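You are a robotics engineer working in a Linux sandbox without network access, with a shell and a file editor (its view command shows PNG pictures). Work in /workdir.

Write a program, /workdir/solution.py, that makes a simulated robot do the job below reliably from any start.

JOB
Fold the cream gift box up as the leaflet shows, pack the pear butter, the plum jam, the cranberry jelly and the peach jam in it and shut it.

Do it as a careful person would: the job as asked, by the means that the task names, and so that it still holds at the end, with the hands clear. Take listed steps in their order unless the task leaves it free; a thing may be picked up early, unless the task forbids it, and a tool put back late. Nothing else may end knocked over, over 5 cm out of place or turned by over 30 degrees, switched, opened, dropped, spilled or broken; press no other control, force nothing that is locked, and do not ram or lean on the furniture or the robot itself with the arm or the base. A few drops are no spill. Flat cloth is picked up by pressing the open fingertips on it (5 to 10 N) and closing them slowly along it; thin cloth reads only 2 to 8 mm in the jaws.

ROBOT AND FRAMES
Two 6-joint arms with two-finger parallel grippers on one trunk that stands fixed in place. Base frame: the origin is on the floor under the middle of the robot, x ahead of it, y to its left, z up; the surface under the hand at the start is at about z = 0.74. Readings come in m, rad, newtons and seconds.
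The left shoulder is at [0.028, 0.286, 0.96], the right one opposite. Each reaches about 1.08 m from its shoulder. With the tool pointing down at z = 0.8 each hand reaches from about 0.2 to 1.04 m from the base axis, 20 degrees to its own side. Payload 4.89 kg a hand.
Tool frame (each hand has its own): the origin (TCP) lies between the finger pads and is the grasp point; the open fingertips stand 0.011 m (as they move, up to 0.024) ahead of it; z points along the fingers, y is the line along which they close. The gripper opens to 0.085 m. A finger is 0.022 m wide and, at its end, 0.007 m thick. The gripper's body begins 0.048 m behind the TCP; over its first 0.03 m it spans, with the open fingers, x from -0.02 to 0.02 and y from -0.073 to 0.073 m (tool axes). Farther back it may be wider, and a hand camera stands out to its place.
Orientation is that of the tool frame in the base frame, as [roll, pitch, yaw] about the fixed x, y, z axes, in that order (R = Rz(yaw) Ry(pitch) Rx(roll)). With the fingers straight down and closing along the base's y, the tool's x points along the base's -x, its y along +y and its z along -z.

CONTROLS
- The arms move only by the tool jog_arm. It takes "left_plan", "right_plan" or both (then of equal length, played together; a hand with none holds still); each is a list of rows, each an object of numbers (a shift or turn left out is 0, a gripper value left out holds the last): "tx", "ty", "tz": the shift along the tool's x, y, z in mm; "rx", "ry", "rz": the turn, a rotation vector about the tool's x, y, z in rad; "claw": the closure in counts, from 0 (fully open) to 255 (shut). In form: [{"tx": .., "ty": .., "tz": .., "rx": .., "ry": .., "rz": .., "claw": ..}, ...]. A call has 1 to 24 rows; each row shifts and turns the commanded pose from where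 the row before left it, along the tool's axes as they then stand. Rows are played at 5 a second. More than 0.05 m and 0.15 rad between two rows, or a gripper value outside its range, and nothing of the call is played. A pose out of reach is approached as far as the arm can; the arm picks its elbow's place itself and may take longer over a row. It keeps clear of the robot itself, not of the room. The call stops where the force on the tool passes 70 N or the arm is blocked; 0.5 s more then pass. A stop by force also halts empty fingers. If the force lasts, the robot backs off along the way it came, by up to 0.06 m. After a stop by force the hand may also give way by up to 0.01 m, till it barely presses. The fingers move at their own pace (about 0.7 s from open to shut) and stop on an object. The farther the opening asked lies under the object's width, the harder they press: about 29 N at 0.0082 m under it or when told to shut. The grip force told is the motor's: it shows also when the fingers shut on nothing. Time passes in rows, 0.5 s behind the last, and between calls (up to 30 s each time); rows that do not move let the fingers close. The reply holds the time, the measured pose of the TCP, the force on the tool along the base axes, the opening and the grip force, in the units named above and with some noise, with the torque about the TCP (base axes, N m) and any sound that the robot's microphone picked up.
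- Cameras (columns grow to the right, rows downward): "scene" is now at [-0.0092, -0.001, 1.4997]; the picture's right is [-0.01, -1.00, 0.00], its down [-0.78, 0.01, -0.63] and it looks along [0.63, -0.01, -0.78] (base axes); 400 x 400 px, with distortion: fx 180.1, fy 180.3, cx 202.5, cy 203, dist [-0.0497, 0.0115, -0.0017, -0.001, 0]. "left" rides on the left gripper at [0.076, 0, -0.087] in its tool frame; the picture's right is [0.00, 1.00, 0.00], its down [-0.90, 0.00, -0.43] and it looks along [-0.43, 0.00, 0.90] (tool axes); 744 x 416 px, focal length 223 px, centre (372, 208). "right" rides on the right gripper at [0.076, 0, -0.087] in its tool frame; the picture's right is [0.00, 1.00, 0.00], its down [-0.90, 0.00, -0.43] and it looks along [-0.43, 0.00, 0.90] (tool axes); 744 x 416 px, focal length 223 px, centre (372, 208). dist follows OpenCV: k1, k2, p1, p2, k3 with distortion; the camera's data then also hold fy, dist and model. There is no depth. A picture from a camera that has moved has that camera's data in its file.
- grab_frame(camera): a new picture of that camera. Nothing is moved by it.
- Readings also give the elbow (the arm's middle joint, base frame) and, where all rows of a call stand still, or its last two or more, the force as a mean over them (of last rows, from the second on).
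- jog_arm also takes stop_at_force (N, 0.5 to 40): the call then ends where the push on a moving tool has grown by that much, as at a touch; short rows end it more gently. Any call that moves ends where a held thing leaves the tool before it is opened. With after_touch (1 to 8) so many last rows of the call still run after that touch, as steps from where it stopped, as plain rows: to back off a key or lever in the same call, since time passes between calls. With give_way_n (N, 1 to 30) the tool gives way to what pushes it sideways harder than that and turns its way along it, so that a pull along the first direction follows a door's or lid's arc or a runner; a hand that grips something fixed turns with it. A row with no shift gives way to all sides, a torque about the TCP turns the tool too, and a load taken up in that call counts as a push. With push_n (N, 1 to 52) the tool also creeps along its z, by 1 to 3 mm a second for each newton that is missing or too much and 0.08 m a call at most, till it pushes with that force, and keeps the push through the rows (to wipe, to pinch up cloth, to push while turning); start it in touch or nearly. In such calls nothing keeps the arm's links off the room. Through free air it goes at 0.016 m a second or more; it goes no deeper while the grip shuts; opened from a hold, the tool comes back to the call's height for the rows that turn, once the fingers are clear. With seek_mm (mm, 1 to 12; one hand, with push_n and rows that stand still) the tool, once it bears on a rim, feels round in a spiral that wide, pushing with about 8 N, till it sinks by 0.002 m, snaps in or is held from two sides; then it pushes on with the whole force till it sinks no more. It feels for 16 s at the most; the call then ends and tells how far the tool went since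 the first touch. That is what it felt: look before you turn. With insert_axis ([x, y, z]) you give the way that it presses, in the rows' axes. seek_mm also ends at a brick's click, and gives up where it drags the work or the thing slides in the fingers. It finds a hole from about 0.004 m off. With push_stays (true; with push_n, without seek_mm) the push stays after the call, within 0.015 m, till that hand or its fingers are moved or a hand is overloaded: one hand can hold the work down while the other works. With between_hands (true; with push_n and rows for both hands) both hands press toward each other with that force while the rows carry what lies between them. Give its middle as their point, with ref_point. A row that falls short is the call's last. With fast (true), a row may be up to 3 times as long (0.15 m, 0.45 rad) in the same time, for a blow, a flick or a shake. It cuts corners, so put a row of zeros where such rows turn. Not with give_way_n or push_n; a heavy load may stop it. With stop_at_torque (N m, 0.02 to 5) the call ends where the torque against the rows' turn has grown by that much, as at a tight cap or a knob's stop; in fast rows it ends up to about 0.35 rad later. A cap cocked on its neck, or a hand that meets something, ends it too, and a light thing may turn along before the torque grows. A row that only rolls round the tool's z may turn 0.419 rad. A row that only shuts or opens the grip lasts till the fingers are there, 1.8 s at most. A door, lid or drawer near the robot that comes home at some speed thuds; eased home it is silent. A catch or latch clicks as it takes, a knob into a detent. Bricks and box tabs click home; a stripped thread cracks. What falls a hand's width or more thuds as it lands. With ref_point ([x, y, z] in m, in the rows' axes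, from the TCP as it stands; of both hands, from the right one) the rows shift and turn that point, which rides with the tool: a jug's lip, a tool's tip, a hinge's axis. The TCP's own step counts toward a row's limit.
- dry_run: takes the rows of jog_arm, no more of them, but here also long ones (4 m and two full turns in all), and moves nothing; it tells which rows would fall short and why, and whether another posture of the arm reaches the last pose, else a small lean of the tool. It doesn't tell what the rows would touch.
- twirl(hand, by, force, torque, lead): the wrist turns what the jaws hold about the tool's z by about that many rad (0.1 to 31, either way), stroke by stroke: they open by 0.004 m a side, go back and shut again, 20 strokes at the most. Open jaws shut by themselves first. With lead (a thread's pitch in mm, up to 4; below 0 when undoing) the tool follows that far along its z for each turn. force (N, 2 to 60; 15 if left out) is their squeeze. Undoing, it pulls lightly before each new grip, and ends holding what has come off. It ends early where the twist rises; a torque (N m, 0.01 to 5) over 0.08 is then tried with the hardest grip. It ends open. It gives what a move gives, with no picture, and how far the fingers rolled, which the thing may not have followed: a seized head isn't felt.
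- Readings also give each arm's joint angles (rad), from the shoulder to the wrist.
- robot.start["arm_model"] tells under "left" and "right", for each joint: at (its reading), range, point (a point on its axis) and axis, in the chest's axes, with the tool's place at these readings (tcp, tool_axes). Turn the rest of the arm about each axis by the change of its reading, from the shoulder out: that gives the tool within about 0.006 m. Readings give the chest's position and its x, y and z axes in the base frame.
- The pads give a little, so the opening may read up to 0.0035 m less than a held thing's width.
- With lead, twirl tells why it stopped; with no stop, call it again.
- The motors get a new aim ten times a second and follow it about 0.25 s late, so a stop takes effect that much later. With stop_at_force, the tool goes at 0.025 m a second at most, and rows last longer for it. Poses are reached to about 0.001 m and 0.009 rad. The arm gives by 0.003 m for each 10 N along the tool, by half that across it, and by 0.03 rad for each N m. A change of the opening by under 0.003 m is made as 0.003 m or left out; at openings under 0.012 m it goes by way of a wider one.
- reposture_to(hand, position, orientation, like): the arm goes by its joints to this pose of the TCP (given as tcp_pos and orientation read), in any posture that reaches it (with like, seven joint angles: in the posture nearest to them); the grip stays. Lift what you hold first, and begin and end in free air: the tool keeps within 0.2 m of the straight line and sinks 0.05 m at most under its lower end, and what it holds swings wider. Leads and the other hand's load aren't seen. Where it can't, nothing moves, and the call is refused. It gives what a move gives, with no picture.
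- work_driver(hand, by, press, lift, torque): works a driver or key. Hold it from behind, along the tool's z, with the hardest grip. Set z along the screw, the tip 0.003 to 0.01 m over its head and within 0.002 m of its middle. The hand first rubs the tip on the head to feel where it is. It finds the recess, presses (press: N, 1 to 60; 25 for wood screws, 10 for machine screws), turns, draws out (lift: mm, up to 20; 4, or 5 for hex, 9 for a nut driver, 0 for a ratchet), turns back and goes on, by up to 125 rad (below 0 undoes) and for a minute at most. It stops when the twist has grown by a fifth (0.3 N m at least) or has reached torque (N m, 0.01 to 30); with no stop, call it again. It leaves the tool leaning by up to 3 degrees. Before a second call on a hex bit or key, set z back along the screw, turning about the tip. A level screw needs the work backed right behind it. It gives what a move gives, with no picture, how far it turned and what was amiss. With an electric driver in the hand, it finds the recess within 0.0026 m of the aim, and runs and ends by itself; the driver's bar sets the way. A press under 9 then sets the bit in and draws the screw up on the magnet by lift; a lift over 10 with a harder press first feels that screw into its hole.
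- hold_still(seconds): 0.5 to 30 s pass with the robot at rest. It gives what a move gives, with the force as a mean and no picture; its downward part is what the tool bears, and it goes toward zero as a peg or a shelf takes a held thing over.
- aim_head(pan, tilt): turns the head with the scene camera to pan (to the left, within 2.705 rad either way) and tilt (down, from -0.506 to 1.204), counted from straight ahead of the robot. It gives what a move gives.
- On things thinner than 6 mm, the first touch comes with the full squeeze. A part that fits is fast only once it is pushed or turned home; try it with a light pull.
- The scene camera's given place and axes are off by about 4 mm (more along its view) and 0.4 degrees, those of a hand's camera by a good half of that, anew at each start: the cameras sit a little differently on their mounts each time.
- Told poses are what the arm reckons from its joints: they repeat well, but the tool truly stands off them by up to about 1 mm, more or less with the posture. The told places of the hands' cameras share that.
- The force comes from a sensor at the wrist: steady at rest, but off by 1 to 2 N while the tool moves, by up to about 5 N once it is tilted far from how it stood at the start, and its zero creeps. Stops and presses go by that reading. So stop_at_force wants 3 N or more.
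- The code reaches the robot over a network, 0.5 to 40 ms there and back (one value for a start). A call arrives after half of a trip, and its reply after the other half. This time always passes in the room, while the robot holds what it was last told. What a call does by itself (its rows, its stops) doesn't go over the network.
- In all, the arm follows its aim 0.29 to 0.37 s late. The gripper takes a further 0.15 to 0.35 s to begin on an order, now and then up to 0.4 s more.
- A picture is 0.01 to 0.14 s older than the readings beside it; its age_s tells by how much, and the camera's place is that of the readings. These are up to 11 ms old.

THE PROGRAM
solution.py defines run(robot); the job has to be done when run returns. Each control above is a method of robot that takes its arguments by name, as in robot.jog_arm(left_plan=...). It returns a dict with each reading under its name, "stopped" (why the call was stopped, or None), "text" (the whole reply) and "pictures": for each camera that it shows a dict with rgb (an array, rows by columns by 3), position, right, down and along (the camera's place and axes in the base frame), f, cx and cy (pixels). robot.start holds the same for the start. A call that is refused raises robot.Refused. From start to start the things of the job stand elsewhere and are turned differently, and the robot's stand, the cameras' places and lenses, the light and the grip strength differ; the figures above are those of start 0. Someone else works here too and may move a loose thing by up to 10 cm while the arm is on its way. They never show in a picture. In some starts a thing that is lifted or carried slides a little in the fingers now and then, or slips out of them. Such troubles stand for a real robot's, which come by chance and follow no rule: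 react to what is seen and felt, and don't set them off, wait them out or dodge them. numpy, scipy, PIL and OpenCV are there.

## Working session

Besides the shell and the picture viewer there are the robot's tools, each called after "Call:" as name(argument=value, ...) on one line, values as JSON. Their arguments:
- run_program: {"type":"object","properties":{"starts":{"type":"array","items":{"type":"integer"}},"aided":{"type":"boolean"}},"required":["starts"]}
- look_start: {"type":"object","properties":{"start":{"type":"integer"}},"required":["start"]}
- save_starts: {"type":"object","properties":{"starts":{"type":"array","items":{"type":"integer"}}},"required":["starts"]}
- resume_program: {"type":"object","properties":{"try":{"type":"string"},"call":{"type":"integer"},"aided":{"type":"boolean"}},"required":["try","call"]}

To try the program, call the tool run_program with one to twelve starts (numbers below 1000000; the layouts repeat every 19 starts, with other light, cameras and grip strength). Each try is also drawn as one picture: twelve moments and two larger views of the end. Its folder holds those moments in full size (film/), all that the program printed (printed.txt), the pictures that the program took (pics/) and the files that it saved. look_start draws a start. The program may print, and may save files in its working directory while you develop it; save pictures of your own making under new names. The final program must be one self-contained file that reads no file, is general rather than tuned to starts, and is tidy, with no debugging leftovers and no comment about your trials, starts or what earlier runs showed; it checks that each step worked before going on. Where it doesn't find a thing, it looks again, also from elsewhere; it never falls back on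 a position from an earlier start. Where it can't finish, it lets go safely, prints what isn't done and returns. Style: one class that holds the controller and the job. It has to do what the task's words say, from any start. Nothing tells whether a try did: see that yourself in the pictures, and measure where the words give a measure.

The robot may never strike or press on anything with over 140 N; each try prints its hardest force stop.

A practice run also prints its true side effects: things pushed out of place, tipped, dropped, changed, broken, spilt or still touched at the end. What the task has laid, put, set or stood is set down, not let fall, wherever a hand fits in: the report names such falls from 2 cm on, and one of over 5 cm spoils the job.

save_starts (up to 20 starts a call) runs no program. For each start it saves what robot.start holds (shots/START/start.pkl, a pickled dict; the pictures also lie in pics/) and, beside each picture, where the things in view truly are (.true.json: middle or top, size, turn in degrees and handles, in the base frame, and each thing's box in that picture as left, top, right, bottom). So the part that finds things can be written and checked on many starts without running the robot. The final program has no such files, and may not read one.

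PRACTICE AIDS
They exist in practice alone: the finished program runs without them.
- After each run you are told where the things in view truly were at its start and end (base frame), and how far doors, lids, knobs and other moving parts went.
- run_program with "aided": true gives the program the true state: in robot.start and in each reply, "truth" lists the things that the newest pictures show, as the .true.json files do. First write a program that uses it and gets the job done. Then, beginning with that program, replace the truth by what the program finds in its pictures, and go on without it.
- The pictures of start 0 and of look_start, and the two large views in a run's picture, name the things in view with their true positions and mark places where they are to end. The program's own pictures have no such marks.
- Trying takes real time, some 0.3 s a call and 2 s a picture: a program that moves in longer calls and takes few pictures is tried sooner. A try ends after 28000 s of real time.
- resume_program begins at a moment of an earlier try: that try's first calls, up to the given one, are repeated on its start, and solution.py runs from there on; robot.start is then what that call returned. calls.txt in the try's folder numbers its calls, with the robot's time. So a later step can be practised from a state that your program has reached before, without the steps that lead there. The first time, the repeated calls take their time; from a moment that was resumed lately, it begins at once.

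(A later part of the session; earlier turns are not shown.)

Call:
run_program(starts=[300,301,302,303,304,305,306,307,308,309])

```text
start 300: the program ran to its end; ended at 916 s after 427 calls; force stops 0; side effects: none; picture: runs/052_start300/film.png
truly, at the start (base frame, m): cream gift box middle [0.692, 0.137, 0.741], turned -79.0 degrees; pear butter middle [0.589, 0.495, 0.758], turned -23.0 degrees; cream gift box inside top [0.696, 0.138, 0.742], turned -79.0 degrees; plum jam middle [0.713, 0.383, 0.758], turned -5.0 degrees; cranberry jelly middle [0.745, -0.167, 0.758], turned -39.0 degrees; peach jam middle [0.657, -0.279, 0.758], turned 96.0 degrees; cream gift box right inner wall middle [0.73, -0.052, 0.741], turned to 0.0 degrees (shut 90.0, open 0.0); cream gift box right wall top middle [0.723, -0.02, 0.741], turned to 0.0 degrees (shut 90.0, open 0.0); cream gift box right front ear middle [0.631, 0.005, 0.741], turned to -0.0 degrees (shut 90.0, open 0.0); cream gift box right outer wall middle [0.717, 0.013, 0.741], turned to -0.0 degrees (shut 90.0, open 0.0); cream gift box left inner wall middle [0.654, 0.327, 0.741], turned to 0.0 degrees (shut 90.0, open 0.0); cream gift box left wall top middle [0.66, 0.295, 0.741], turned to 0.0 degrees (shut 90.0, open 0.0); cream gift box left outer wall middle [0.667, 0.262, 0.741], turned to -0.0 degrees (shut 90.0, open 0.0); cream gift box right back ear middle [0.799, 0.038, 0.741], turned to 0.0 degrees (shut 90.0, open 0.0); cream gift box left front ear middle [0.585, 0.237, 0.741], turned to -0.0 degrees (shut 90.0, open 0.0); cream gift box left back ear middle [0.752, 0.27, 0.741], turned to 0.0 degrees (shut 90.0, open 0.0)
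truly, at the end (base frame, m): cream gift box right wall top middle [0.702, -0.089, 0.803], turned to 88.7 degrees (shut 90.0, open 0.0); cream gift box left wall top middle [0.696, 0.099, 0.803], turned to 88.5 degrees (shut 90.0, open 0.0); cream gift box left outer wall middle [0.696, 0.101, 0.772], turned to 89.6 degrees (shut 90.0, open 0.0); cream gift box right outer wall middle [0.702, -0.091, 0.772], turned to 89.6 degrees (shut 90.0, open 0.0); cream gift box right lid wing middle [0.701, -0.083, 0.778], turned to 88.3 degrees (shut 90.0, open 0.0); cream gift box right inner wall middle [0.702, -0.086, 0.773], turned to 91.3 degrees (shut 90.0, open 0.0); cream gift box left inner wall middle [0.696, 0.096, 0.773], turned to 90.9 degrees (shut 90.0, open 0.0); cream gift box lid middle [0.699, 0.005, 0.801], turned to 91.0 degrees (shut 90.0, open 0.0); cream gift box front wall middle [0.643, 0.003, 0.772], turned to 89.2 degrees (shut 90.0, open 0.0); cream gift box tuck flap middle [0.645, 0.003, 0.771], turned to 88.6 degrees (shut 90.0, open 0.0)
truly, parts that move: cream gift box right inner wall turns from 90 (shut) to 0 (open) degrees: 0 at the start, 0 to 105.3 on the way, 91.3 at the end; cream gift box right wall top turns from 90 (shut) to 0 (open) degrees: 0 at the start, 0 to 104 on the way, 88.7 at the end; cream gift box right front ear turns from 90 (shut) to 0 (open) degrees: -0 at the start, -27.7 to 148 on the way, 89.5 at the end; cream gift box right outer wall turns from 90 (shut) to 0 (open) degrees: -0 at the start, -0.1 to 90.7 on the way, 89.6 at the end; cream gift box left inner wall turns from 90 (shut) to 0 (open) degrees: 0 at the start, 0 to 102.2 on the way, 90.9 at the end; cream gift box left wall top turns from 90 (shut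) to 0 (open) degrees: 0 at the start, -0.9 to 104 on the way, 88.5 at the end; cream gift box left outer wall turns from 90 (shut) to 0 (open) degrees: -0 at the start, -0.1 to 90.4 on the way, 89.6 at the end; cream gift box right back ear turns from 90 (shut) to 0 (open) degrees: 0 at the start, -27.6 to 154.2 on the way, 89.5 at the end
The box is folded, packed and shut.

start 301: the program ran to its end; ended at 906 s after 418 calls; force stops 0; side effects: none; picture: runs/052_start301/film.png
truly, at the start (base frame, m): cream gift box middle [0.754, -0.112, 0.741], turned -87.0 degrees; pear butter middle [0.889, 0.276, 0.758], turned -72.0 degrees; cream gift box inside top [0.758, -0.112, 0.742], turned -87.0 degrees; plum jam middle [0.903, 0.106, 0.758], turned 113.0 degrees; cranberry jelly middle [0.645, -0.497, 0.758], turned 175.0 degrees; peach jam middle [0.634, -0.407, 0.758], turned -24.0 degrees; cream gift box right front ear middle [0.675, -0.235, 0.741], turned to -0.0 degrees (shut 90.0, open 0.0); cream gift box left front ear middle [0.663, 0.001, 0.741], turned to -0.0 degrees (shut 90.0, open 0.0); cream gift box left inner wall middle [0.744, 0.08, 0.741], turned to 0.0 degrees (shut 90.0, open 0.0); cream gift box left wall top middle [0.746, 0.048, 0.741], turned to 0.0 degrees (shut 90.0, open 0.0); cream gift box front wall middle [0.668, -0.117, 0.741], turned to 0.0 degrees (shut 90.0, open 0.0); cream gift box right inner wall middle [0.764, -0.305, 0.741], turned to 0.0 degrees (shut 90.0, open 0.0); cream gift box right wall top middle [0.762, -0.273, 0.741], turned to 0.0 degrees (shut 90.0, open 0.0); cream gift box left outer wall middle [0.748, 0.014, 0.741], turned to -0.0 degrees (shut 90.0, open 0.0);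 cream gift box right outer wall middle [0.76, -0.239, 0.741], turned to -0.0 degrees (shut 90.0, open 0.0); cream gift box left back ear middle [0.834, 0.01, 0.741], turned to 0.0 degrees (shut 90.0, open 0.0)
truly, at the end (base frame, m): cream gift box left wall top middle [0.698, 0.098, 0.803], turned to 87.7 degrees (shut 90.0, open 0.0); cream gift box right wall top middle [0.702, -0.09, 0.803], turned to 88.4 degrees (shut 90.0, open 0.0); cream gift box left outer wall middle [0.698, 0.1, 0.772], turned to 89.6 degrees (shut 90.0, open 0.0); cream gift box right outer wall middle [0.702, -0.092, 0.772], turned to 89.6 degrees (shut 90.0, open 0.0); cream gift box right lid wing middle [0.701, -0.084, 0.778], turned to 88.3 degrees (shut 90.0, open 0.0); cream gift box left inner wall middle [0.698, 0.095, 0.773], turned to 91.7 degrees (shut 90.0, open 0.0); cream gift box right inner wall middle [0.702, -0.087, 0.773], turned to 91.6 degrees (shut 90.0, open 0.0); cream gift box lid middle [0.7, 0.004, 0.801], turned to 90.9 degrees (shut 90.0, open 0.0); cream gift box front wall middle [0.644, 0.003, 0.772], turned to 89.2 degrees (shut 90.0, open 0.0); cream gift box tuck flap middle [0.646, 0.003, 0.771], turned to 88.7 degrees (shut 90.0, open 0.0); cream gift box back wall middle [0.755, 0.005, 0.772], turned to 91.2 degrees (shut 90.0, open 0.0)
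truly, parts that move: cream gift box right front ear turns from 90 (shut) to 0 (open) degrees: -0 at the start, -26.6 to 150.8 on the way, 89.5 at the end; cream gift box left front ear turns from 90 (shut) to 0 (open) degrees: -0 at the start, -26.6 to 151.4 on the way, 89.5 at the end; cream gift box left inner wall turns from 90 (shut) to 0 (open) degrees: 0 at the start, 0 to 92.4 on the way, 91.7 at the end; cream gift box left wall top turns from 90 (shut) to 0 (open) degrees: 0 at the start, -1 to 103.7 on the way, 87.7 at the end; cream gift box front wall turns from 90 (shut) to 0 (open) degrees: 0 at the start, 0 to 148.5 on the way, 89.2 at the end; cream gift box right inner wall turns from 90 (shut) to 0 (open) degrees: 0 at the start, 0 to 107.8 on the way, 91.6 at the end; cream gift box right wall top turns from 90 (shut) to 0 (open) degrees: 0 at the start, 0 to 103.6 on the way, 88.4 at the end; cream gift box left outer wall turns from 90 (shut) to 0 (open) degrees: -0 at the start, -0.1 to 90.4 on the way, 89.6 at the end
The box is folded, packed and shut.

start 302: the program ran to its end; ended at 947 s after 428 calls; force stops 0; side effects: none; picture: runs/052_start302/film.png
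truly, at the start (base frame, m): cream gift box middle [0.685, 0.05, 0.741], turned -64.0 degrees; pear butter middle [0.63, 0.294, 0.758], turned -106.0 degrees; cream gift box inside top [0.689, 0.051, 0.742], turned -64.0 degrees; plum jam middle [0.705, 0.399, 0.758], turned -147.0 degrees; cranberry jelly middle [0.618, -0.222, 0.758], turned -13.0 degrees; peach jam middle [0.813, -0.204, 0.758], turned 145.0 degrees; cream gift box left inner wall middle [0.601, 0.223, 0.741], turned to 0.0 degrees (shut 90.0, open 0.0); cream gift box left wall top middle [0.615, 0.194, 0.741], turned to 0.0 degrees (shut 90.0, open 0.0); cream gift box right front ear middle [0.66, -0.094, 0.741], turned to -0.0 degrees (shut 90.0, open 0.0); cream gift box right inner wall middle [0.77, -0.124, 0.741], turned to 0.0 degrees (shut 90.0, open 0.0); cream gift box right wall top middle [0.755, -0.095, 0.741], turned to 0.0 degrees (shut 90.0, open 0.0); cream gift box left outer wall middle [0.63, 0.164, 0.741], turned to -0.0 degrees (shut 90.0, open 0.0); cream gift box right outer wall middle [0.741, -0.065, 0.741], turned to -0.0 degrees (shut 90.0, open 0.0); cream gift box left back ear middle [0.71, 0.193, 0.741], turned to 0.0 degrees (shut 90.0, open 0.0); cream gift box left front ear middle [0.557, 0.119, 0.741], turned to -0.0 degrees (shut 90.0, open 0.0); cream gift box left lid wing middle [0.793, 0.225, 0.741], turned to 0.0 degrees (shut 90.0, open 0.0)
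truly, at the end (base frame, m): cream gift box left wall top middle [0.695, 0.098, 0.803], turned to 89.0 degrees (shut 90.0, open 0.0); cream gift box right wall top middle [0.702, -0.089, 0.803], turned to 88.8 degrees (shut 90.0, open 0.0); cream gift box left outer wall middle [0.695, 0.1, 0.772], turned to 89.6 degrees (shut 90.0, open 0.0); cream gift box right outer wall middle [0.702, -0.092, 0.772], turned to 89.6 degrees (shut 90.0, open 0.0); cream gift box right lid wing middle [0.701, -0.084, 0.778], turned to 88.3 degrees (shut 90.0, open 0.0); cream gift box left inner wall middle [0.695, 0.095, 0.773], turned to 90.4 degrees (shut 90.0, open 0.0); cream gift box right inner wall middle [0.702, -0.087, 0.773], turned to 91.3 degrees (shut 90.0, open 0.0); cream gift box lid middle [0.698, 0.004, 0.801], turned to 90.9 degrees (shut 90.0, open 0.0); cream gift box front wall middle [0.642, 0.002, 0.772], turned to 89.2 degrees (shut 90.0, open 0.0); cream gift box tuck flap middle [0.644, 0.002, 0.771], turned to 88.7 degrees (shut 90.0, open 0.0); cream gift box back wall middle [0.754, 0.006, 0.772], turned to 91.2 degrees (shut 90.0, open 0.0)
truly, parts that move: cream gift box left inner wall turns from 90 (shut) to 0 (open) degrees: 0 at the start, 0 to 95.1 on the way, 90.4 at the end; cream gift box left wall top turns from 90 (shut) to 0 (open) degrees: 0 at the start, -0.9 to 104 on the way, 89 at the end; cream gift box right front ear turns from 90 (shut) to 0 (open) degrees: -0 at the start, -27.7 to 150.3 on the way, 89.5 at the end; cream gift box right inner wall turns from 90 (shut) to 0 (open) degrees: 0 at the start, 0 to 106 on the way, 91.3 at the end; cream gift box right wall top turns from 90 (shut) to 0 (open) degrees: 0 at the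 start, 0 to 104.1 on the way, 88.8 at the end; cream gift box left outer wall turns from 90 (shut) to 0 (open) degrees: -0 at the start, -0.1 to 90.4 on the way, 89.6 at the end; cream gift box right outer wall turns from 90 (shut) to 0 (open) degrees: -0 at the start, -0.1 to 90.4 on the way, 89.6 at the end; cream gift box left back ear turns from 90 (shut) to 0 (open) degrees: 0 at the start, -27.6 to 155.4 on the way, 89.5 at the end
The box is folded, packed and shut.

start 303: the program ran to its end; ended at 901 s after 414 calls; force stops 0; side effects: none; picture: runs/052_start303/film.png
truly, at the start (base frame, m): cream gift box middle [0.639, 0.034, 0.741], turned -100.0 degrees; pear butter middle [0.647, 0.287, 0.758], turned -4.0 degrees; cream gift box inside top [0.643, 0.034, 0.742], turned -100.0 degrees; plum jam middle [0.764, 0.208, 0.758], turned 176.0 degrees; cranberry jelly middle [0.692, -0.392, 0.758], turned -83.0 degrees; peach jam middle [0.603, -0.295, 0.758], turned 54.0 degrees; cream gift box left front ear middle [0.576, 0.165, 0.741], turned to -0.0 degrees (shut 90.0, open 0.0); cream gift box right inner wall middle [0.606, -0.156, 0.741], turned to 0.0 degrees (shut 90.0, open 0.0); cream gift box left inner wall middle [0.673, 0.224, 0.741], turned to 0.0 degrees (shut 90.0, open 0.0); cream gift box right wall top middle [0.611, -0.124, 0.741], turned to 0.0 degrees (shut 90.0, open 0.0); cream gift box left wall top middle [0.667, 0.192, 0.741], turned to 0.0 degrees (shut 90.0, open 0.0); cream gift box right front ear middle [0.535, -0.067, 0.741], turned to -0.0 degrees (shut 90.0, open 0.0); cream gift box left outer wall middle [0.661, 0.159, 0.741], turned to -0.0 degrees (shut 90.0, open 0.0); cream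 gift box right outer wall middle [0.617, -0.091, 0.741], turned to -0.0 degrees (shut 90.0, open 0.0); cream gift box right back ear middle [0.703, -0.097, 0.741], turned to 0.0 degrees (shut 90.0, open 0.0); cream gift box front wall middle [0.554, 0.049, 0.741], turned to 0.0 degrees (shut 90.0, open 0.0)
truly, at the end (base frame, m): cream gift box left wall top middle [0.701, 0.102, 0.803], turned to 88.7 degrees (shut 90.0, open 0.0); cream gift box right wall top middle [0.699, -0.086, 0.803], turned to 89.4 degrees (shut 90.0, open 0.0); cream gift box left outer wall middle [0.701, 0.104, 0.772], turned to 89.6 degrees (shut 90.0, open 0.0); cream gift box right outer wall middle [0.699, -0.088, 0.772], turned to 89.6 degrees (shut 90.0, open 0.0); cream gift box right lid wing middle [0.699, -0.08, 0.778], turned to 88.3 degrees (shut 90.0, open 0.0); cream gift box right inner wall middle [0.699, -0.083, 0.773], turned to 90.6 degrees (shut 90.0, open 0.0); cream gift box left inner wall middle [0.701, 0.099, 0.773], turned to 90.7 degrees (shut 90.0, open 0.0); cream gift box lid middle [0.7, 0.008, 0.801], turned to 90.9 degrees (shut 90.0, open 0.0); cream gift box front wall middle [0.644, 0.009, 0.772], turned to 89.2 degrees (shut 90.0, open 0.0); cream gift box tuck flap middle [0.646, 0.009, 0.771], turned to 88.7 degrees (shut 90.0, open 0.0); cream gift box back wall middle [0.755, 0.007, 0.772], turned to 91.2 degrees (shut 90.0, open 0.0)
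truly, parts that move: cream gift box left front ear turns from 90 (shut) to 0 (open) degrees: -0 at the start, -27.7 to 153.3 on the way, 89.5 at the end; cream gift box right inner wall turns from 90 (shut) to 0 (open) degrees: 0 at the start, 0 to 94.1 on the way, 90.6 at the end; cream gift box left inner wall turns from 90 (shut) to 0 (open) degrees: 0 at the start, 0 to 95.6 on the way, 90.7 at the end; cream gift box right wall top turns from 90 (shut) to 0 (open) degrees: 0 at the start, 0 to 103.6 on the way, 89.4 at the end; cream gift box left wall top turns from 90 (shut) to 0 (open) degrees: 0 at the start, -0.8 to 103.7 on the way, 88.7 at the end; cream gift box right front ear turns from 90 (shut) to 0 (open) degrees: -0 at the start, -27.7 to 149.4 on the way, 89.5 at the end; cream gift box left outer wall turns from 90 (shut) to 0 (open) degrees: -0 at the start, -0.1 to 90.4 on the way, 89.6 at the end; cream gift box right outer wall turns from 90 (shut) to 0 (open) degrees: -0 at the start, -0.1 to 90.4 on the way, 89.6 at the end
The box is folded, packed and shut.

start 304: the program ran to its end; ended at 945 s after 425 calls; force stops 0; side effects: none; picture: runs/052_start304/film.png
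truly, at the start (base frame, m): cream gift box middle [0.728, -0.051, 0.741], turned -121.0 degrees; pear butter middle [0.838, 0.172, 0.758], turned -126.0 degrees; cream gift box inside top [0.732, -0.053, 0.742], turned -121.0 degrees; plum jam middle [0.696, 0.325, 0.758], turned 133.0 degrees; cranberry jelly middle [0.625, -0.306, 0.758], turned 127.0 degrees; peach jam middle [0.842, -0.298, 0.758], turned -54.0 degrees; cream gift box right inner wall middle [0.628, -0.216, 0.741], turned to 0.0 degrees (shut 90.0, open 0.0); cream gift box right wall top middle [0.645, -0.188, 0.741], turned to 0.0 degrees (shut 90.0, open 0.0); cream gift box right outer wall middle [0.662, -0.159, 0.741], turned to -0.0 degrees (shut 90.0, open 0.0); cream gift box right back ear middle [0.74, -0.196, 0.741], turned to 0.0 degrees (shut 90.0, open 0.0); cream gift box left front ear middle [0.717, 0.094, 0.741], turned to -0.0 degrees (shut 90.0, open 0.0); cream gift box right lid wing middle [0.819, -0.236, 0.741], turned to 0.0 degrees (shut 90.0, open 0.0); cream gift box right front ear middle [0.594, -0.107, 0.741], turned to -0.0 degrees (shut 90.0, open 0.0); cream gift box left inner wall middle [0.829, 0.114, 0.741], turned to 0.0 degrees (shut 90.0, open 0.0); cream gift box left wall top middle [0.812, 0.086, 0.741], turned to 0.0 degrees (shut 90.0, open 0.0); cream gift box left outer wall middle [0.794, 0.058, 0.741], turned to -0.0 degrees (shut 90.0, open 0.0)
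truly, at the end (base frame, m): cream gift box right wall top middle [0.699, -0.092, 0.803], turned to 88.9 degrees (shut 90.0, open 0.0); cream gift box left wall top middle [0.703, 0.096, 0.803], turned to 88.8 degrees (shut 90.0, open 0.0); cream gift box right outer wall middle [0.699, -0.094, 0.772], turned to 89.6 degrees (shut 90.0, open 0.0); cream gift box right lid wing middle [0.699, -0.086, 0.778], turned to 88.4 degrees (shut 90.0, open 0.0); cream gift box left outer wall middle [0.703, 0.098, 0.772], turned to 89.6 degrees (shut 90.0, open 0.0); cream gift box right inner wall middle [0.699, -0.089, 0.773], turned to 91.1 degrees (shut 90.0, open 0.0); cream gift box left inner wall middle [0.703, 0.093, 0.773], turned to 90.6 degrees (shut 90.0, open 0.0); cream gift box lid middle [0.701, 0.002, 0.801], turned to 90.9 degrees (shut 90.0, open 0.0); cream gift box front wall middle [0.644, 0.003, 0.772], turned to 89.2 degrees (shut 90.0, open 0.0); cream gift box tuck flap middle [0.646, 0.003, 0.771], turned to 88.7 degrees (shut 90.0, open 0.0)
truly, parts that move: cream gift box right inner wall turns from 90 (shut) to 0 (open) degrees: 0 at the start, 0 to 94.7 on the way, 91.1 at the end; cream gift box right wall top turns from 90 (shut) to 0 (open) degrees: 0 at the start, 0 to 103.4 on the way, 88.9 at the end; cream gift box right outer wall turns from 90 (shut) to 0 (open) degrees: -0 at the start, -0.1 to 90.4 on the way, 89.6 at the end; cream gift box right back ear turns from 90 (shut) to 0 (open) degrees: 0 at the start, -27.3 to 149.9 on the way, 89.5 at the end; cream gift box left front ear turns from 90 (shut) to 0 (open) degrees: -0 at the start, -27.7 to 152.3 on the way, 89.5 at the end; cream gift box right lid wing turns from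 90 (shut) to 0 (open) degrees: 0 at the start, -0.7 to 92.1 on the way, 88.4 at the end; cream gift box right front ear turns from 90 (shut) to 0 (open) degrees: -0 at the start, -27.7 to 151.8 on the way, 89.5 at the end; cream gift box left inner wall turns from 90 (shut) to 0 (open) degrees: 0 at the start, 0 to 107 on the way, 90.6 at the end
The box is folded, packed and shut.

start 305: the program ran to its end; ended at 900 s after 402 calls; force stops 0; side effects: none; picture: runs/052_start305/film.png
truly, at the start (base frame, m): cream gift box middle [0.708, 0.053, 0.741], turned -80.0 degrees; pear butter middle [0.731, 0.348, 0.758], turned -56.0 degrees; cream gift box inside top [0.712, 0.054, 0.742], turned -80.0 degrees; plum jam middle [0.61, 0.31, 0.758], turned 92.0 degrees; cranberry jelly middle [0.829, -0.287, 0.758], turned 157.0 degrees; peach jam middle [0.721, -0.34, 0.758], turned 164.0 degrees; cream gift box left front ear middle [0.603, 0.154, 0.741], turned to -0.0 degrees (shut 90.0, open 0.0); cream gift box left inner wall middle [0.674, 0.243, 0.741], turned to 0.0 degrees (shut 90.0, open 0.0); cream gift box left wall top middle [0.68, 0.211, 0.741], turned to 0.0 degrees (shut 90.0, open 0.0); cream gift box left outer wall middle [0.686, 0.178, 0.741], turned to -0.0 degrees (shut 90.0, open 0.0); cream gift box right inner wall middle [0.743, -0.137, 0.741], turned to 0.0 degrees (shut 90.0, open 0.0); cream gift box right front ear middle [0.645, -0.078, 0.741], turned to -0.0 degrees (shut 90.0, open 0.0); cream gift box right wall top middle [0.737, -0.104, 0.741], turned to 0.0 degrees (shut 90.0, open 0.0); cream gift box front wall middle [0.623, 0.038, 0.741], turned to 0.0 degrees (shut 90.0, open 0.0);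 cream gift box left back ear middle [0.771, 0.185, 0.741], turned to 0.0 degrees (shut 90.0, open 0.0); cream gift box right outer wall middle [0.731, -0.072, 0.741], turned to -0.0 degrees (shut 90.0, open 0.0)
truly, at the end (base frame, m): cream gift box left wall top middle [0.696, 0.1, 0.803], turned to 88.0 degrees (shut 90.0, open 0.0); cream gift box right wall top middle [0.7, -0.087, 0.803], turned to 88.4 degrees (shut 90.0, open 0.0); cream gift box left outer wall middle [0.695, 0.103, 0.772], turned to 89.6 degrees (shut 90.0, open 0.0); cream gift box right outer wall middle [0.7, -0.089, 0.772], turned to 89.6 degrees (shut 90.0, open 0.0); cream gift box right lid wing middle [0.7, -0.082, 0.778], turned to 88.3 degrees (shut 90.0, open 0.0); cream gift box left inner wall middle [0.696, 0.098, 0.773], turned to 91.3 degrees (shut 90.0, open 0.0); cream gift box right inner wall middle [0.7, -0.085, 0.773], turned to 91.6 degrees (shut 90.0, open 0.0); cream gift box lid middle [0.698, 0.007, 0.801], turned to 90.9 degrees (shut 90.0, open 0.0); cream gift box front wall middle [0.641, 0.005, 0.772], turned to 89.2 degrees (shut 90.0, open 0.0); cream gift box tuck flap middle [0.644, 0.005, 0.771], turned to 88.7 degrees (shut 90.0, open 0.0)
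truly, parts that move: cream gift box left front ear turns from 90 (shut) to 0 (open) degrees: -0 at the start, -27.7 to 150.5 on the way, 89.5 at the end; cream gift box left inner wall turns from 90 (shut) to 0 (open) degrees: 0 at the start, 0 to 92.5 on the way, 91.3 at the end; cream gift box left wall top turns from 90 (shut) to 0 (open) degrees: 0 at the start, -0.9 to 103.9 on the way, 88 at the end; cream gift box left outer wall turns from 90 (shut) to 0 (open) degrees: -0 at the start, -0.1 to 90.4 on the way, 89.6 at the end; cream gift box right inner wall turns from 90 (shut) to 0 (open) degrees: 0 at the start, 0 to 106.1 on the way, 91.6 at the end; cream gift box right front ear turns from 90 (shut) to 0 (open) degrees: -0 at the start, -27.7 to 150 on the way, 89.5 at the end; cream gift box right wall top turns from 90 (shut) to 0 (open) degrees: 0 at the start, 0 to 103.8 on the way, 88.4 at the end; cream gift box front wall turns from 90 (shut) to 0 (open) degrees: 0 at the start, 0 to 149.4 on the way, 89.2 at the end
The box is folded, packed and shut.

start 306: the program ran to its end; ended at 894 s after 412 calls; force stops 0; side effects: none; picture: runs/052_start306/film.png
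truly, at the start (base frame, m): cream gift box middle [0.747, -0.149, 0.741], turned -69.0 degrees; pear butter middle [0.764, 0.345, 0.758], turned 136.0 degrees; cream gift box inside top [0.751, -0.147, 0.742], turned -69.0 degrees; plum jam middle [0.977, 0.115, 0.758], turned 137.0 degrees; cranberry jelly middle [0.637, -0.413, 0.758], turned -81.0 degrees; peach jam middle [0.764, -0.446, 0.758], turned -71.0 degrees; cream gift box left inner wall middle [0.679, 0.032, 0.741], turned to 0.0 degrees (shut 90.0, open 0.0); cream gift box left wall top middle [0.691, 0.001, 0.741], turned to 0.0 degrees (shut 90.0, open 0.0); cream gift box left front ear middle [0.626, -0.068, 0.741], turned to -0.0 degrees (shut 90.0, open 0.0); cream gift box right front ear middle [0.709, -0.289, 0.741], turned to -0.0 degrees (shut 90.0, open 0.0); cream gift box left outer wall middle [0.702, -0.03, 0.741], turned to -0.0 degrees (shut 90.0, open 0.0); cream gift box right inner wall middle [0.815, -0.33, 0.741], turned to 0.0 degrees (shut 90.0, open 0.0); cream gift box right wall top middle [0.803, -0.299, 0.741], turned to 0.0 degrees (shut 90.0, open 0.0); cream gift box right outer wall middle [0.792, -0.268, 0.741], turned to -0.0 degrees (shut 90.0, open 0.0); cream gift box left back ear middle [0.785, -0.008, 0.741], turned to 0.0 degrees (shut 90.0, open 0.0); cream gift box front wall middle [0.666, -0.179, 0.741], turned to 0.0 degrees (shut 90.0, open 0.0)
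truly, at the end (base frame, m): cream gift box right wall top middle [0.702, -0.087, 0.803], turned to 89.4 degrees (shut 90.0, open 0.0); cream gift box left wall top middle [0.698, 0.101, 0.803], turned to 88.4 degrees (shut 90.0, open 0.0); cream gift box right outer wall middle [0.702, -0.089, 0.772], turned to 89.6 degrees (shut 90.0, open 0.0); cream gift box right lid wing middle [0.701, -0.081, 0.778], turned to 88.4 degrees (shut 90.0, open 0.0); cream gift box right inner wall middle [0.702, -0.084, 0.773], turned to 90.6 degrees (shut 90.0, open 0.0); cream gift box left outer wall middle [0.698, 0.103, 0.772], turned to 89.6 degrees (shut 90.0, open 0.0); cream gift box left inner wall middle [0.698, 0.098, 0.773], turned to 91.0 degrees (shut 90.0, open 0.0); cream gift box lid middle [0.7, 0.007, 0.801], turned to 90.9 degrees (shut 90.0, open 0.0); cream gift box front wall middle [0.644, 0.006, 0.772], turned to 89.2 degrees (shut 90.0, open 0.0); cream gift box tuck flap middle [0.646, 0.006, 0.771], turned to 88.7 degrees (shut 90.0, open 0.0); cream gift box back wall middle [0.755, 0.008, 0.772], turned to 91.2 degrees (shut 90.0, open 0.0)
truly, parts that move: cream gift box left inner wall turns from 90 (shut) to 0 (open) degrees: 0 at the start, 0 to 105.2 on the way, 91 at the end; cream gift box left wall top turns from 90 (shut) to 0 (open) degrees: 0 at the start, -0.9 to 104 on the way, 88.4 at the end; cream gift box left front ear turns from 90 (shut) to 0 (open) degrees: -0 at the start, -27.6 to 150.8 on the way, 89.5 at the end; cream gift box right front ear turns from 90 (shut) to 0 (open) degrees: -0 at the start, -27.6 to 152.7 on the way, 89.5 at the end; cream gift box left outer wall turns from 90 (shut) to 0 (open) degrees: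 -0 at the start, -0.1 to 90.4 on the way, 89.6 at the end; cream gift box right inner wall turns from 90 (shut) to 0 (open) degrees: 0 at the start, -0.1 to 96.1 on the way, 90.6 at the end; cream gift box right wall top turns from 90 (shut) to 0 (open) degrees: 0 at the start, 0 to 104.1 on the way, 89.4 at the end; cream gift box right outer wall turns from 90 (shut) to 0 (open) degrees: -0 at the start, -0.1 to 90.4 on the way, 89.6 at the end
The box is folded, packed and shut.

start 307: the program ran to its end; ended at 933 s after 415 calls; force stops 0; side effects: none; picture: runs/052_start307/film.png
truly, at the start (base frame, m): cream gift box middle [0.717, 0.041, 0.741], turned -115.0 degrees; pear butter middle [0.916, 0.381, 0.758], turned 136.0 degrees; cream gift box inside top [0.721, 0.039, 0.742], turned -115.0 degrees; plum jam middle [0.811, 0.269, 0.758], turned 153.0 degrees; cranberry jelly middle [0.892, -0.279, 0.758], turned 65.0 degrees; peach jam middle [0.777, -0.367, 0.758], turned 146.0 degrees; cream gift box left front ear middle [0.688, 0.184, 0.741], turned to -0.0 degrees (shut 90.0, open 0.0); cream gift box left inner wall middle [0.797, 0.217, 0.741], turned to 0.0 degrees (shut 90.0, open 0.0); cream gift box left wall top middle [0.783, 0.187, 0.741], turned to 0.0 degrees (shut 90.0, open 0.0); cream gift box left outer wall middle [0.77, 0.156, 0.741], turned to -0.0 degrees (shut 90.0, open 0.0); cream gift box front wall middle [0.638, 0.077, 0.741], turned to 0.0 degrees (shut 90.0, open 0.0); cream gift box right inner wall middle [0.637, -0.135, 0.741], turned to 0.0 degrees (shut 90.0, open 0.0); cream gift box right wall top middle [0.65, -0.105, 0.741], turned to 0.0 degrees (shut 90.0, open 0.0); cream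 gift box left back ear middle [0.844, 0.113, 0.741], turned to 0.0 degrees (shut 90.0, open 0.0); cream gift box right outer wall middle [0.664, -0.075, 0.741], turned to -0.0 degrees (shut 90.0, open 0.0); cream gift box right back ear middle [0.745, -0.102, 0.741], turned to 0.0 degrees (shut 90.0, open 0.0)
truly, at the end (base frame, m): cream gift box right wall top middle [0.699, -0.086, 0.803], turned to 88.9 degrees (shut 90.0, open 0.0); cream gift box left wall top middle [0.701, 0.101, 0.803], turned to 89.5 degrees (shut 90.0, open 0.0); cream gift box right outer wall middle [0.699, -0.089, 0.772], turned to 89.6 degrees (shut 90.0, open 0.0); cream gift box right lid wing middle [0.698, -0.081, 0.778], turned to 88.3 degrees (shut 90.0, open 0.0); cream gift box right inner wall middle [0.699, -0.084, 0.773], turned to 91.1 degrees (shut 90.0, open 0.0); cream gift box left outer wall middle [0.701, 0.103, 0.772], turned to 89.6 degrees (shut 90.0, open 0.0); cream gift box left inner wall middle [0.701, 0.098, 0.773], turned to 89.9 degrees (shut 90.0, open 0.0); cream gift box lid middle [0.7, 0.007, 0.801], turned to 90.9 degrees (shut 90.0, open 0.0); cream gift box front wall middle [0.643, 0.008, 0.772], turned to 89.2 degrees (shut 90.0, open 0.0); cream gift box tuck flap middle [0.645, 0.008, 0.771], turned to 88.7 degrees (shut 90.0, open 0.0)
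truly, parts that move: cream gift box left front ear turns from 90 (shut) to 0 (open) degrees: -0 at the start, -27.1 to 153.8 on the way, 89.5 at the end; cream gift box left inner wall turns from 90 (shut) to 0 (open) degrees: 0 at the start, 0 to 103.6 on the way, 89.9 at the end; cream gift box left wall top turns from 90 (shut) to 0 (open) degrees: 0 at the start, -0.8 to 104.1 on the way, 89.5 at the end; cream gift box left outer wall turns from 90 (shut) to 0 (open) degrees: -0 at the start, -0.1 to 90.4 on the way, 89.6 at the end; cream gift box front wall turns from 90 (shut) to 0 (open) degrees: 0 at the start, 0 to 148.8 on the way, 89.2 at the end; cream gift box right inner wall turns from 90 (shut) to 0 (open) degrees: 0 at the start, 0 to 106.1 on the way, 91.1 at the end; cream gift box right wall top turns from 90 (shut) to 0 (open) degrees: 0 at the start, 0 to 104.1 on the way, 88.9 at the end; cream gift box left back ear turns from 90 (shut) to 0 (open) degrees: 0 at the start, -24.8 to 152.7 on the way, 89.5 at the end
The box is folded, packed and shut.

start 308: the program ran to its end; ended at 901 s after 393 calls; force stops 0; side effects: none; picture: runs/052_start308/film.png
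truly, at the start (base frame, m): cream gift box middle [0.664, -0.123, 0.741], turned -95.0 degrees; pear butter middle [0.653, 0.338, 0.758], turned -14.0 degrees; cream gift box inside top [0.668, -0.124, 0.742], turned -95.0 degrees; plum jam middle [0.601, 0.222, 0.758], turned 136.0 degrees; cranberry jelly middle [0.767, -0.444, 0.758], turned -163.0 degrees; peach jam middle [0.834, -0.356, 0.758], turned -119.0 degrees; cream gift box right front ear middle [0.569, -0.234, 0.741], turned to -0.0 degrees (shut 90.0, open 0.0); cream gift box right wall top middle [0.65, -0.283, 0.741], turned to 0.0 degrees (shut 90.0, open 0.0); cream gift box right outer wall middle [0.653, -0.25, 0.741], turned to -0.0 degrees (shut 90.0, open 0.0); cream gift box right inner wall middle [0.647, -0.316, 0.741], turned to 0.0 degrees (shut 90.0, open 0.0); cream gift box left inner wall middle [0.682, 0.069, 0.741], turned to 0.0 degrees (shut 90.0, open 0.0); cream gift box left wall top middle [0.679, 0.036, 0.741], turned to 0.0 degrees (shut 90.0, open 0.0); cream gift box front wall middle [0.578, -0.116, 0.741], turned to 0.0 degrees (shut 90.0, open 0.0); cream gift box right back ear middle [0.739, -0.249, 0.741], turned to 0.0 degrees (shut 90.0, open 0.0); cream gift box left front ear middle [0.59, 0.002, 0.741], turned to -0.0 degrees (shut 90.0, open 0.0); cream gift box left outer wall middle [0.676, 0.003, 0.741], turned to -0.0 degrees (shut 90.0, open 0.0)
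truly, at the end (base frame, m): cream gift box left wall top middle [0.7, 0.1, 0.803], turned to 87.8 degrees (shut 90.0, open 0.0); cream gift box right wall top middle [0.697, -0.088, 0.803], turned to 88.4 degrees (shut 90.0, open 0.0); cream gift box left outer wall middle [0.7, 0.102, 0.772], turned to 89.6 degrees (shut 90.0, open 0.0); cream gift box right outer wall middle [0.697, -0.09, 0.772], turned to 89.6 degrees (shut 90.0, open 0.0); cream gift box left inner wall middle [0.7, 0.097, 0.773], turned to 91.6 degrees (shut 90.0, open 0.0); cream gift box right lid wing middle [0.697, -0.082, 0.778], turned to 88.4 degrees (shut 90.0, open 0.0); cream gift box right inner wall middle [0.697, -0.085, 0.773], turned to 91.6 degrees (shut 90.0, open 0.0); cream gift box lid middle [0.698, 0.006, 0.801], turned to 90.9 degrees (shut 90.0, open 0.0); cream gift box front wall middle [0.642, 0.007, 0.772], turned to 89.2 degrees (shut 90.0, open 0.0); cream gift box tuck flap middle [0.644, 0.007, 0.771], turned to 88.7 degrees (shut 90.0, open 0.0); leaflet middle [1.064, -0.248, 0.873], turned -107.0 degrees
truly, parts that move: cream gift box right front ear turns from 90 (shut) to 0 (open) degrees: -0 at the start, -22.6 to 150.6 on the way, 89.5 at the end; cream gift box right wall top turns from 90 (shut) to 0 (open) degrees: 0 at the start, 0 to 103.6 on the way, 88.4 at the end; cream gift box right outer wall turns from 90 (shut) to 0 (open) degrees: -0 at the start, -0.1 to 90.4 on the way, 89.6 at the end; cream gift box right inner wall turns from 90 (shut) to 0 (open) degrees: 0 at the start, 0 to 94.3 on the way, 91.6 at the end; cream gift box left inner wall turns from 90 (shut) to 0 (open) degrees: 0 at the start, 0 to 92.5 on the way, 91.6 at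 the end; cream gift box left wall top turns from 90 (shut) to 0 (open) degrees: 0 at the start, -0.9 to 103.6 on the way, 87.8 at the end; cream gift box front wall turns from 90 (shut) to 0 (open) degrees: 0 at the start, 0 to 147.2 on the way, 89.2 at the end; cream gift box right back ear turns from 90 (shut) to 0 (open) degrees: 0 at the start, -27.6 to 148.9 on the way, 89.5 at the end
The box is folded, packed and shut.

start 309: the program ran to its end; ended at 592 s after 272 calls; force stops 0; side effects: none; picture: runs/052_start309/film.png
truly, at the start (base frame, m): cream gift box middle [0.657, 0.034, 0.741], turned -78.0 degrees; pear butter middle [0.562, 0.263, 0.758], turned 137.0 degrees; cream gift box inside top [0.661, 0.035, 0.742], turned -78.0 degrees; plum jam middle [0.617, 0.338, 0.758], turned 9.0 degrees; cranberry jelly middle [0.667, -0.317, 0.758], turned -90.0 degrees; peach jam middle [0.842, -0.255, 0.758], turned -174.0 degrees; cream gift box right inner wall middle [0.698, -0.154, 0.741], turned to 0.0 degrees (shut 90.0, open 0.0); cream gift box right wall top middle [0.691, -0.122, 0.741], turned to 0.0 degrees (shut 90.0, open 0.0); cream gift box right front ear middle [0.599, -0.1, 0.741], turned to -0.0 degrees (shut 90.0, open 0.0); cream gift box right outer wall middle [0.684, -0.09, 0.741], turned to -0.0 degrees (shut 90.0, open 0.0); cream gift box right back ear middle [0.766, -0.063, 0.741], turned to 0.0 degrees (shut 90.0, open 0.0); cream gift box left front ear middle [0.548, 0.131, 0.741], turned to -0.0 degrees (shut 90.0, open 0.0); cream gift box left inner wall middle [0.615, 0.223, 0.741], turned to 0.0 degrees (shut 90.0, open 0.0); cream gift box left wall top middle [0.622, 0.191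, 0.741], turned to 0.0 degrees (shut 90.0, open 0.0); cream gift box left outer wall middle [0.63, 0.158, 0.741], turned to -0.0 degrees (shut 90.0, open 0.0); cream gift box front wall middle [0.572, 0.016, 0.741], turned to 0.0 degrees (shut 90.0, open 0.0)
truly, at the end (base frame, m): cream gift box middle [0.53, 0.001, 0.741], turned -90.0 degrees; pear butter middle [0.713, 0.306, 0.758], turned 137.0 degrees; cream gift box inside top [0.534, 0.001, 0.742], turned -90.0 degrees; plum jam middle [0.617, 0.338, 0.758], turned 9.0 degrees; cranberry jelly middle [0.667, -0.317, 0.758], turned -90.0 degrees; peach jam middle [0.859, -0.31, 0.758], turned -179.0 degrees; cream gift box left front ear middle [0.466, 0.119, 0.77], turned to -12.8 degrees (shut 90.0, open 0.0); cream gift box right inner wall middle [0.529, -0.192, 0.741], turned to -0.0 degrees (shut 90.0, open 0.0); cream gift box left inner wall middle [0.531, 0.194, 0.742], turned to 0.7 degrees (shut 90.0, open 0.0); cream gift box right front ear middle [0.495, -0.095, 0.773], turned to 85.3 degrees (shut 90.0, open 0.0); cream gift box right wall top middle [0.529, -0.16, 0.741], turned to 0.7 degrees (shut 90.0, open 0.0); cream gift box left wall top middle [0.531, 0.161, 0.741], turned to 0.7 degrees (shut 90.0, open 0.0); cream gift box right lid wing middle [0.614, -0.101, 0.814], turned to 53.6 degrees (shut 90.0, open 0.0); cream gift box right outer wall middle [0.529, -0.126, 0.741], turned to 0.0 degrees (shut 90.0, open 0.0); cream gift box left outer wall middle [0.531, 0.128, 0.741], turned to 0.0 degrees (shut 90.0, open 0.0); cream gift box left lid wing middle [0.634, 0.111, 0.818], turned to -0.8 degrees (shut 90.0, open 0.0)
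truly, parts that move: cream gift box right inner wall turns from 90 (shut) to 0 (open) degrees: 0 at the start, 0 to 0 on the way, -0 at the end; cream gift box right wall top turns from 90 (shut) to 0 (open) degrees: 0 at the start, 0 to 0.8 on the way, 0.7 at the end; cream gift box right front ear turns from 90 (shut) to 0 (open) degrees: -0 at the start, -27.7 to 149.7 on the way, 85.3 at the end; cream gift box right outer wall turns from 90 (shut) to 0 (open) degrees: -0 at the start, -0.1 to 0.4 on the way, 0 at the end; cream gift box right back ear turns from 90 (shut) to 0 (open) degrees: 0 at the start, -1.3 to 0 on the way, -1 at the end; cream gift box left front ear turns from 90 (shut) to 0 (open) degrees: -0 at the start, -27.7 to -0 on the way, -12.8 at the end; cream gift box left inner wall turns from 90 (shut) to 0 (open) degrees: 0 at the start, 0 to 1.1 on the way, 0.7 at the end; cream gift box left wall top turns from 90 (shut) to 0 (open) degrees: 0 at the start, -1 to 0.9 on the way, 0.7 at the end
Trouble: the peach jam was not gripped.
Not done: fold the right ears; crease the right wall's top; lock the right wall; fold the left ears; crease the left wall's top; lock the left wall; slide the box back from the edge; pack the pear butter; pack the plum jam; pack the cranberry jelly; pack the peach jam; fold the tuck flap; shut the lid.
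```

```bash
cd /workdir; ls runs/052_start309 runs/052_start309/film | head -60; cat runs/052_start309/printed.txt; cmp solution.py final_052.py && echo same
```

```text
runs/052_start309:
calls.txt
film
film.png
pics
printed.txt
solution.py

runs/052_start309/film:
00_0s.png
01_24s.png
02_52s.png
03_73s.png
04_98s.png
05_127s.png
06_161s.png
07_237s.png
08_321s.png
09_382s.png
10_472s.png
11_592s.png
Trouble: the peach jam was not gripped.
Not done: fold the right ears; crease the right wall's top; lock the right wall; fold the left ears; crease the left wall's top; lock the left wall; slide the box back from the edge; pack the pear butter; pack the plum jam; pack the cranberry jelly; pack the peach jam; fold the tuck flap; shut the lid.
same
```

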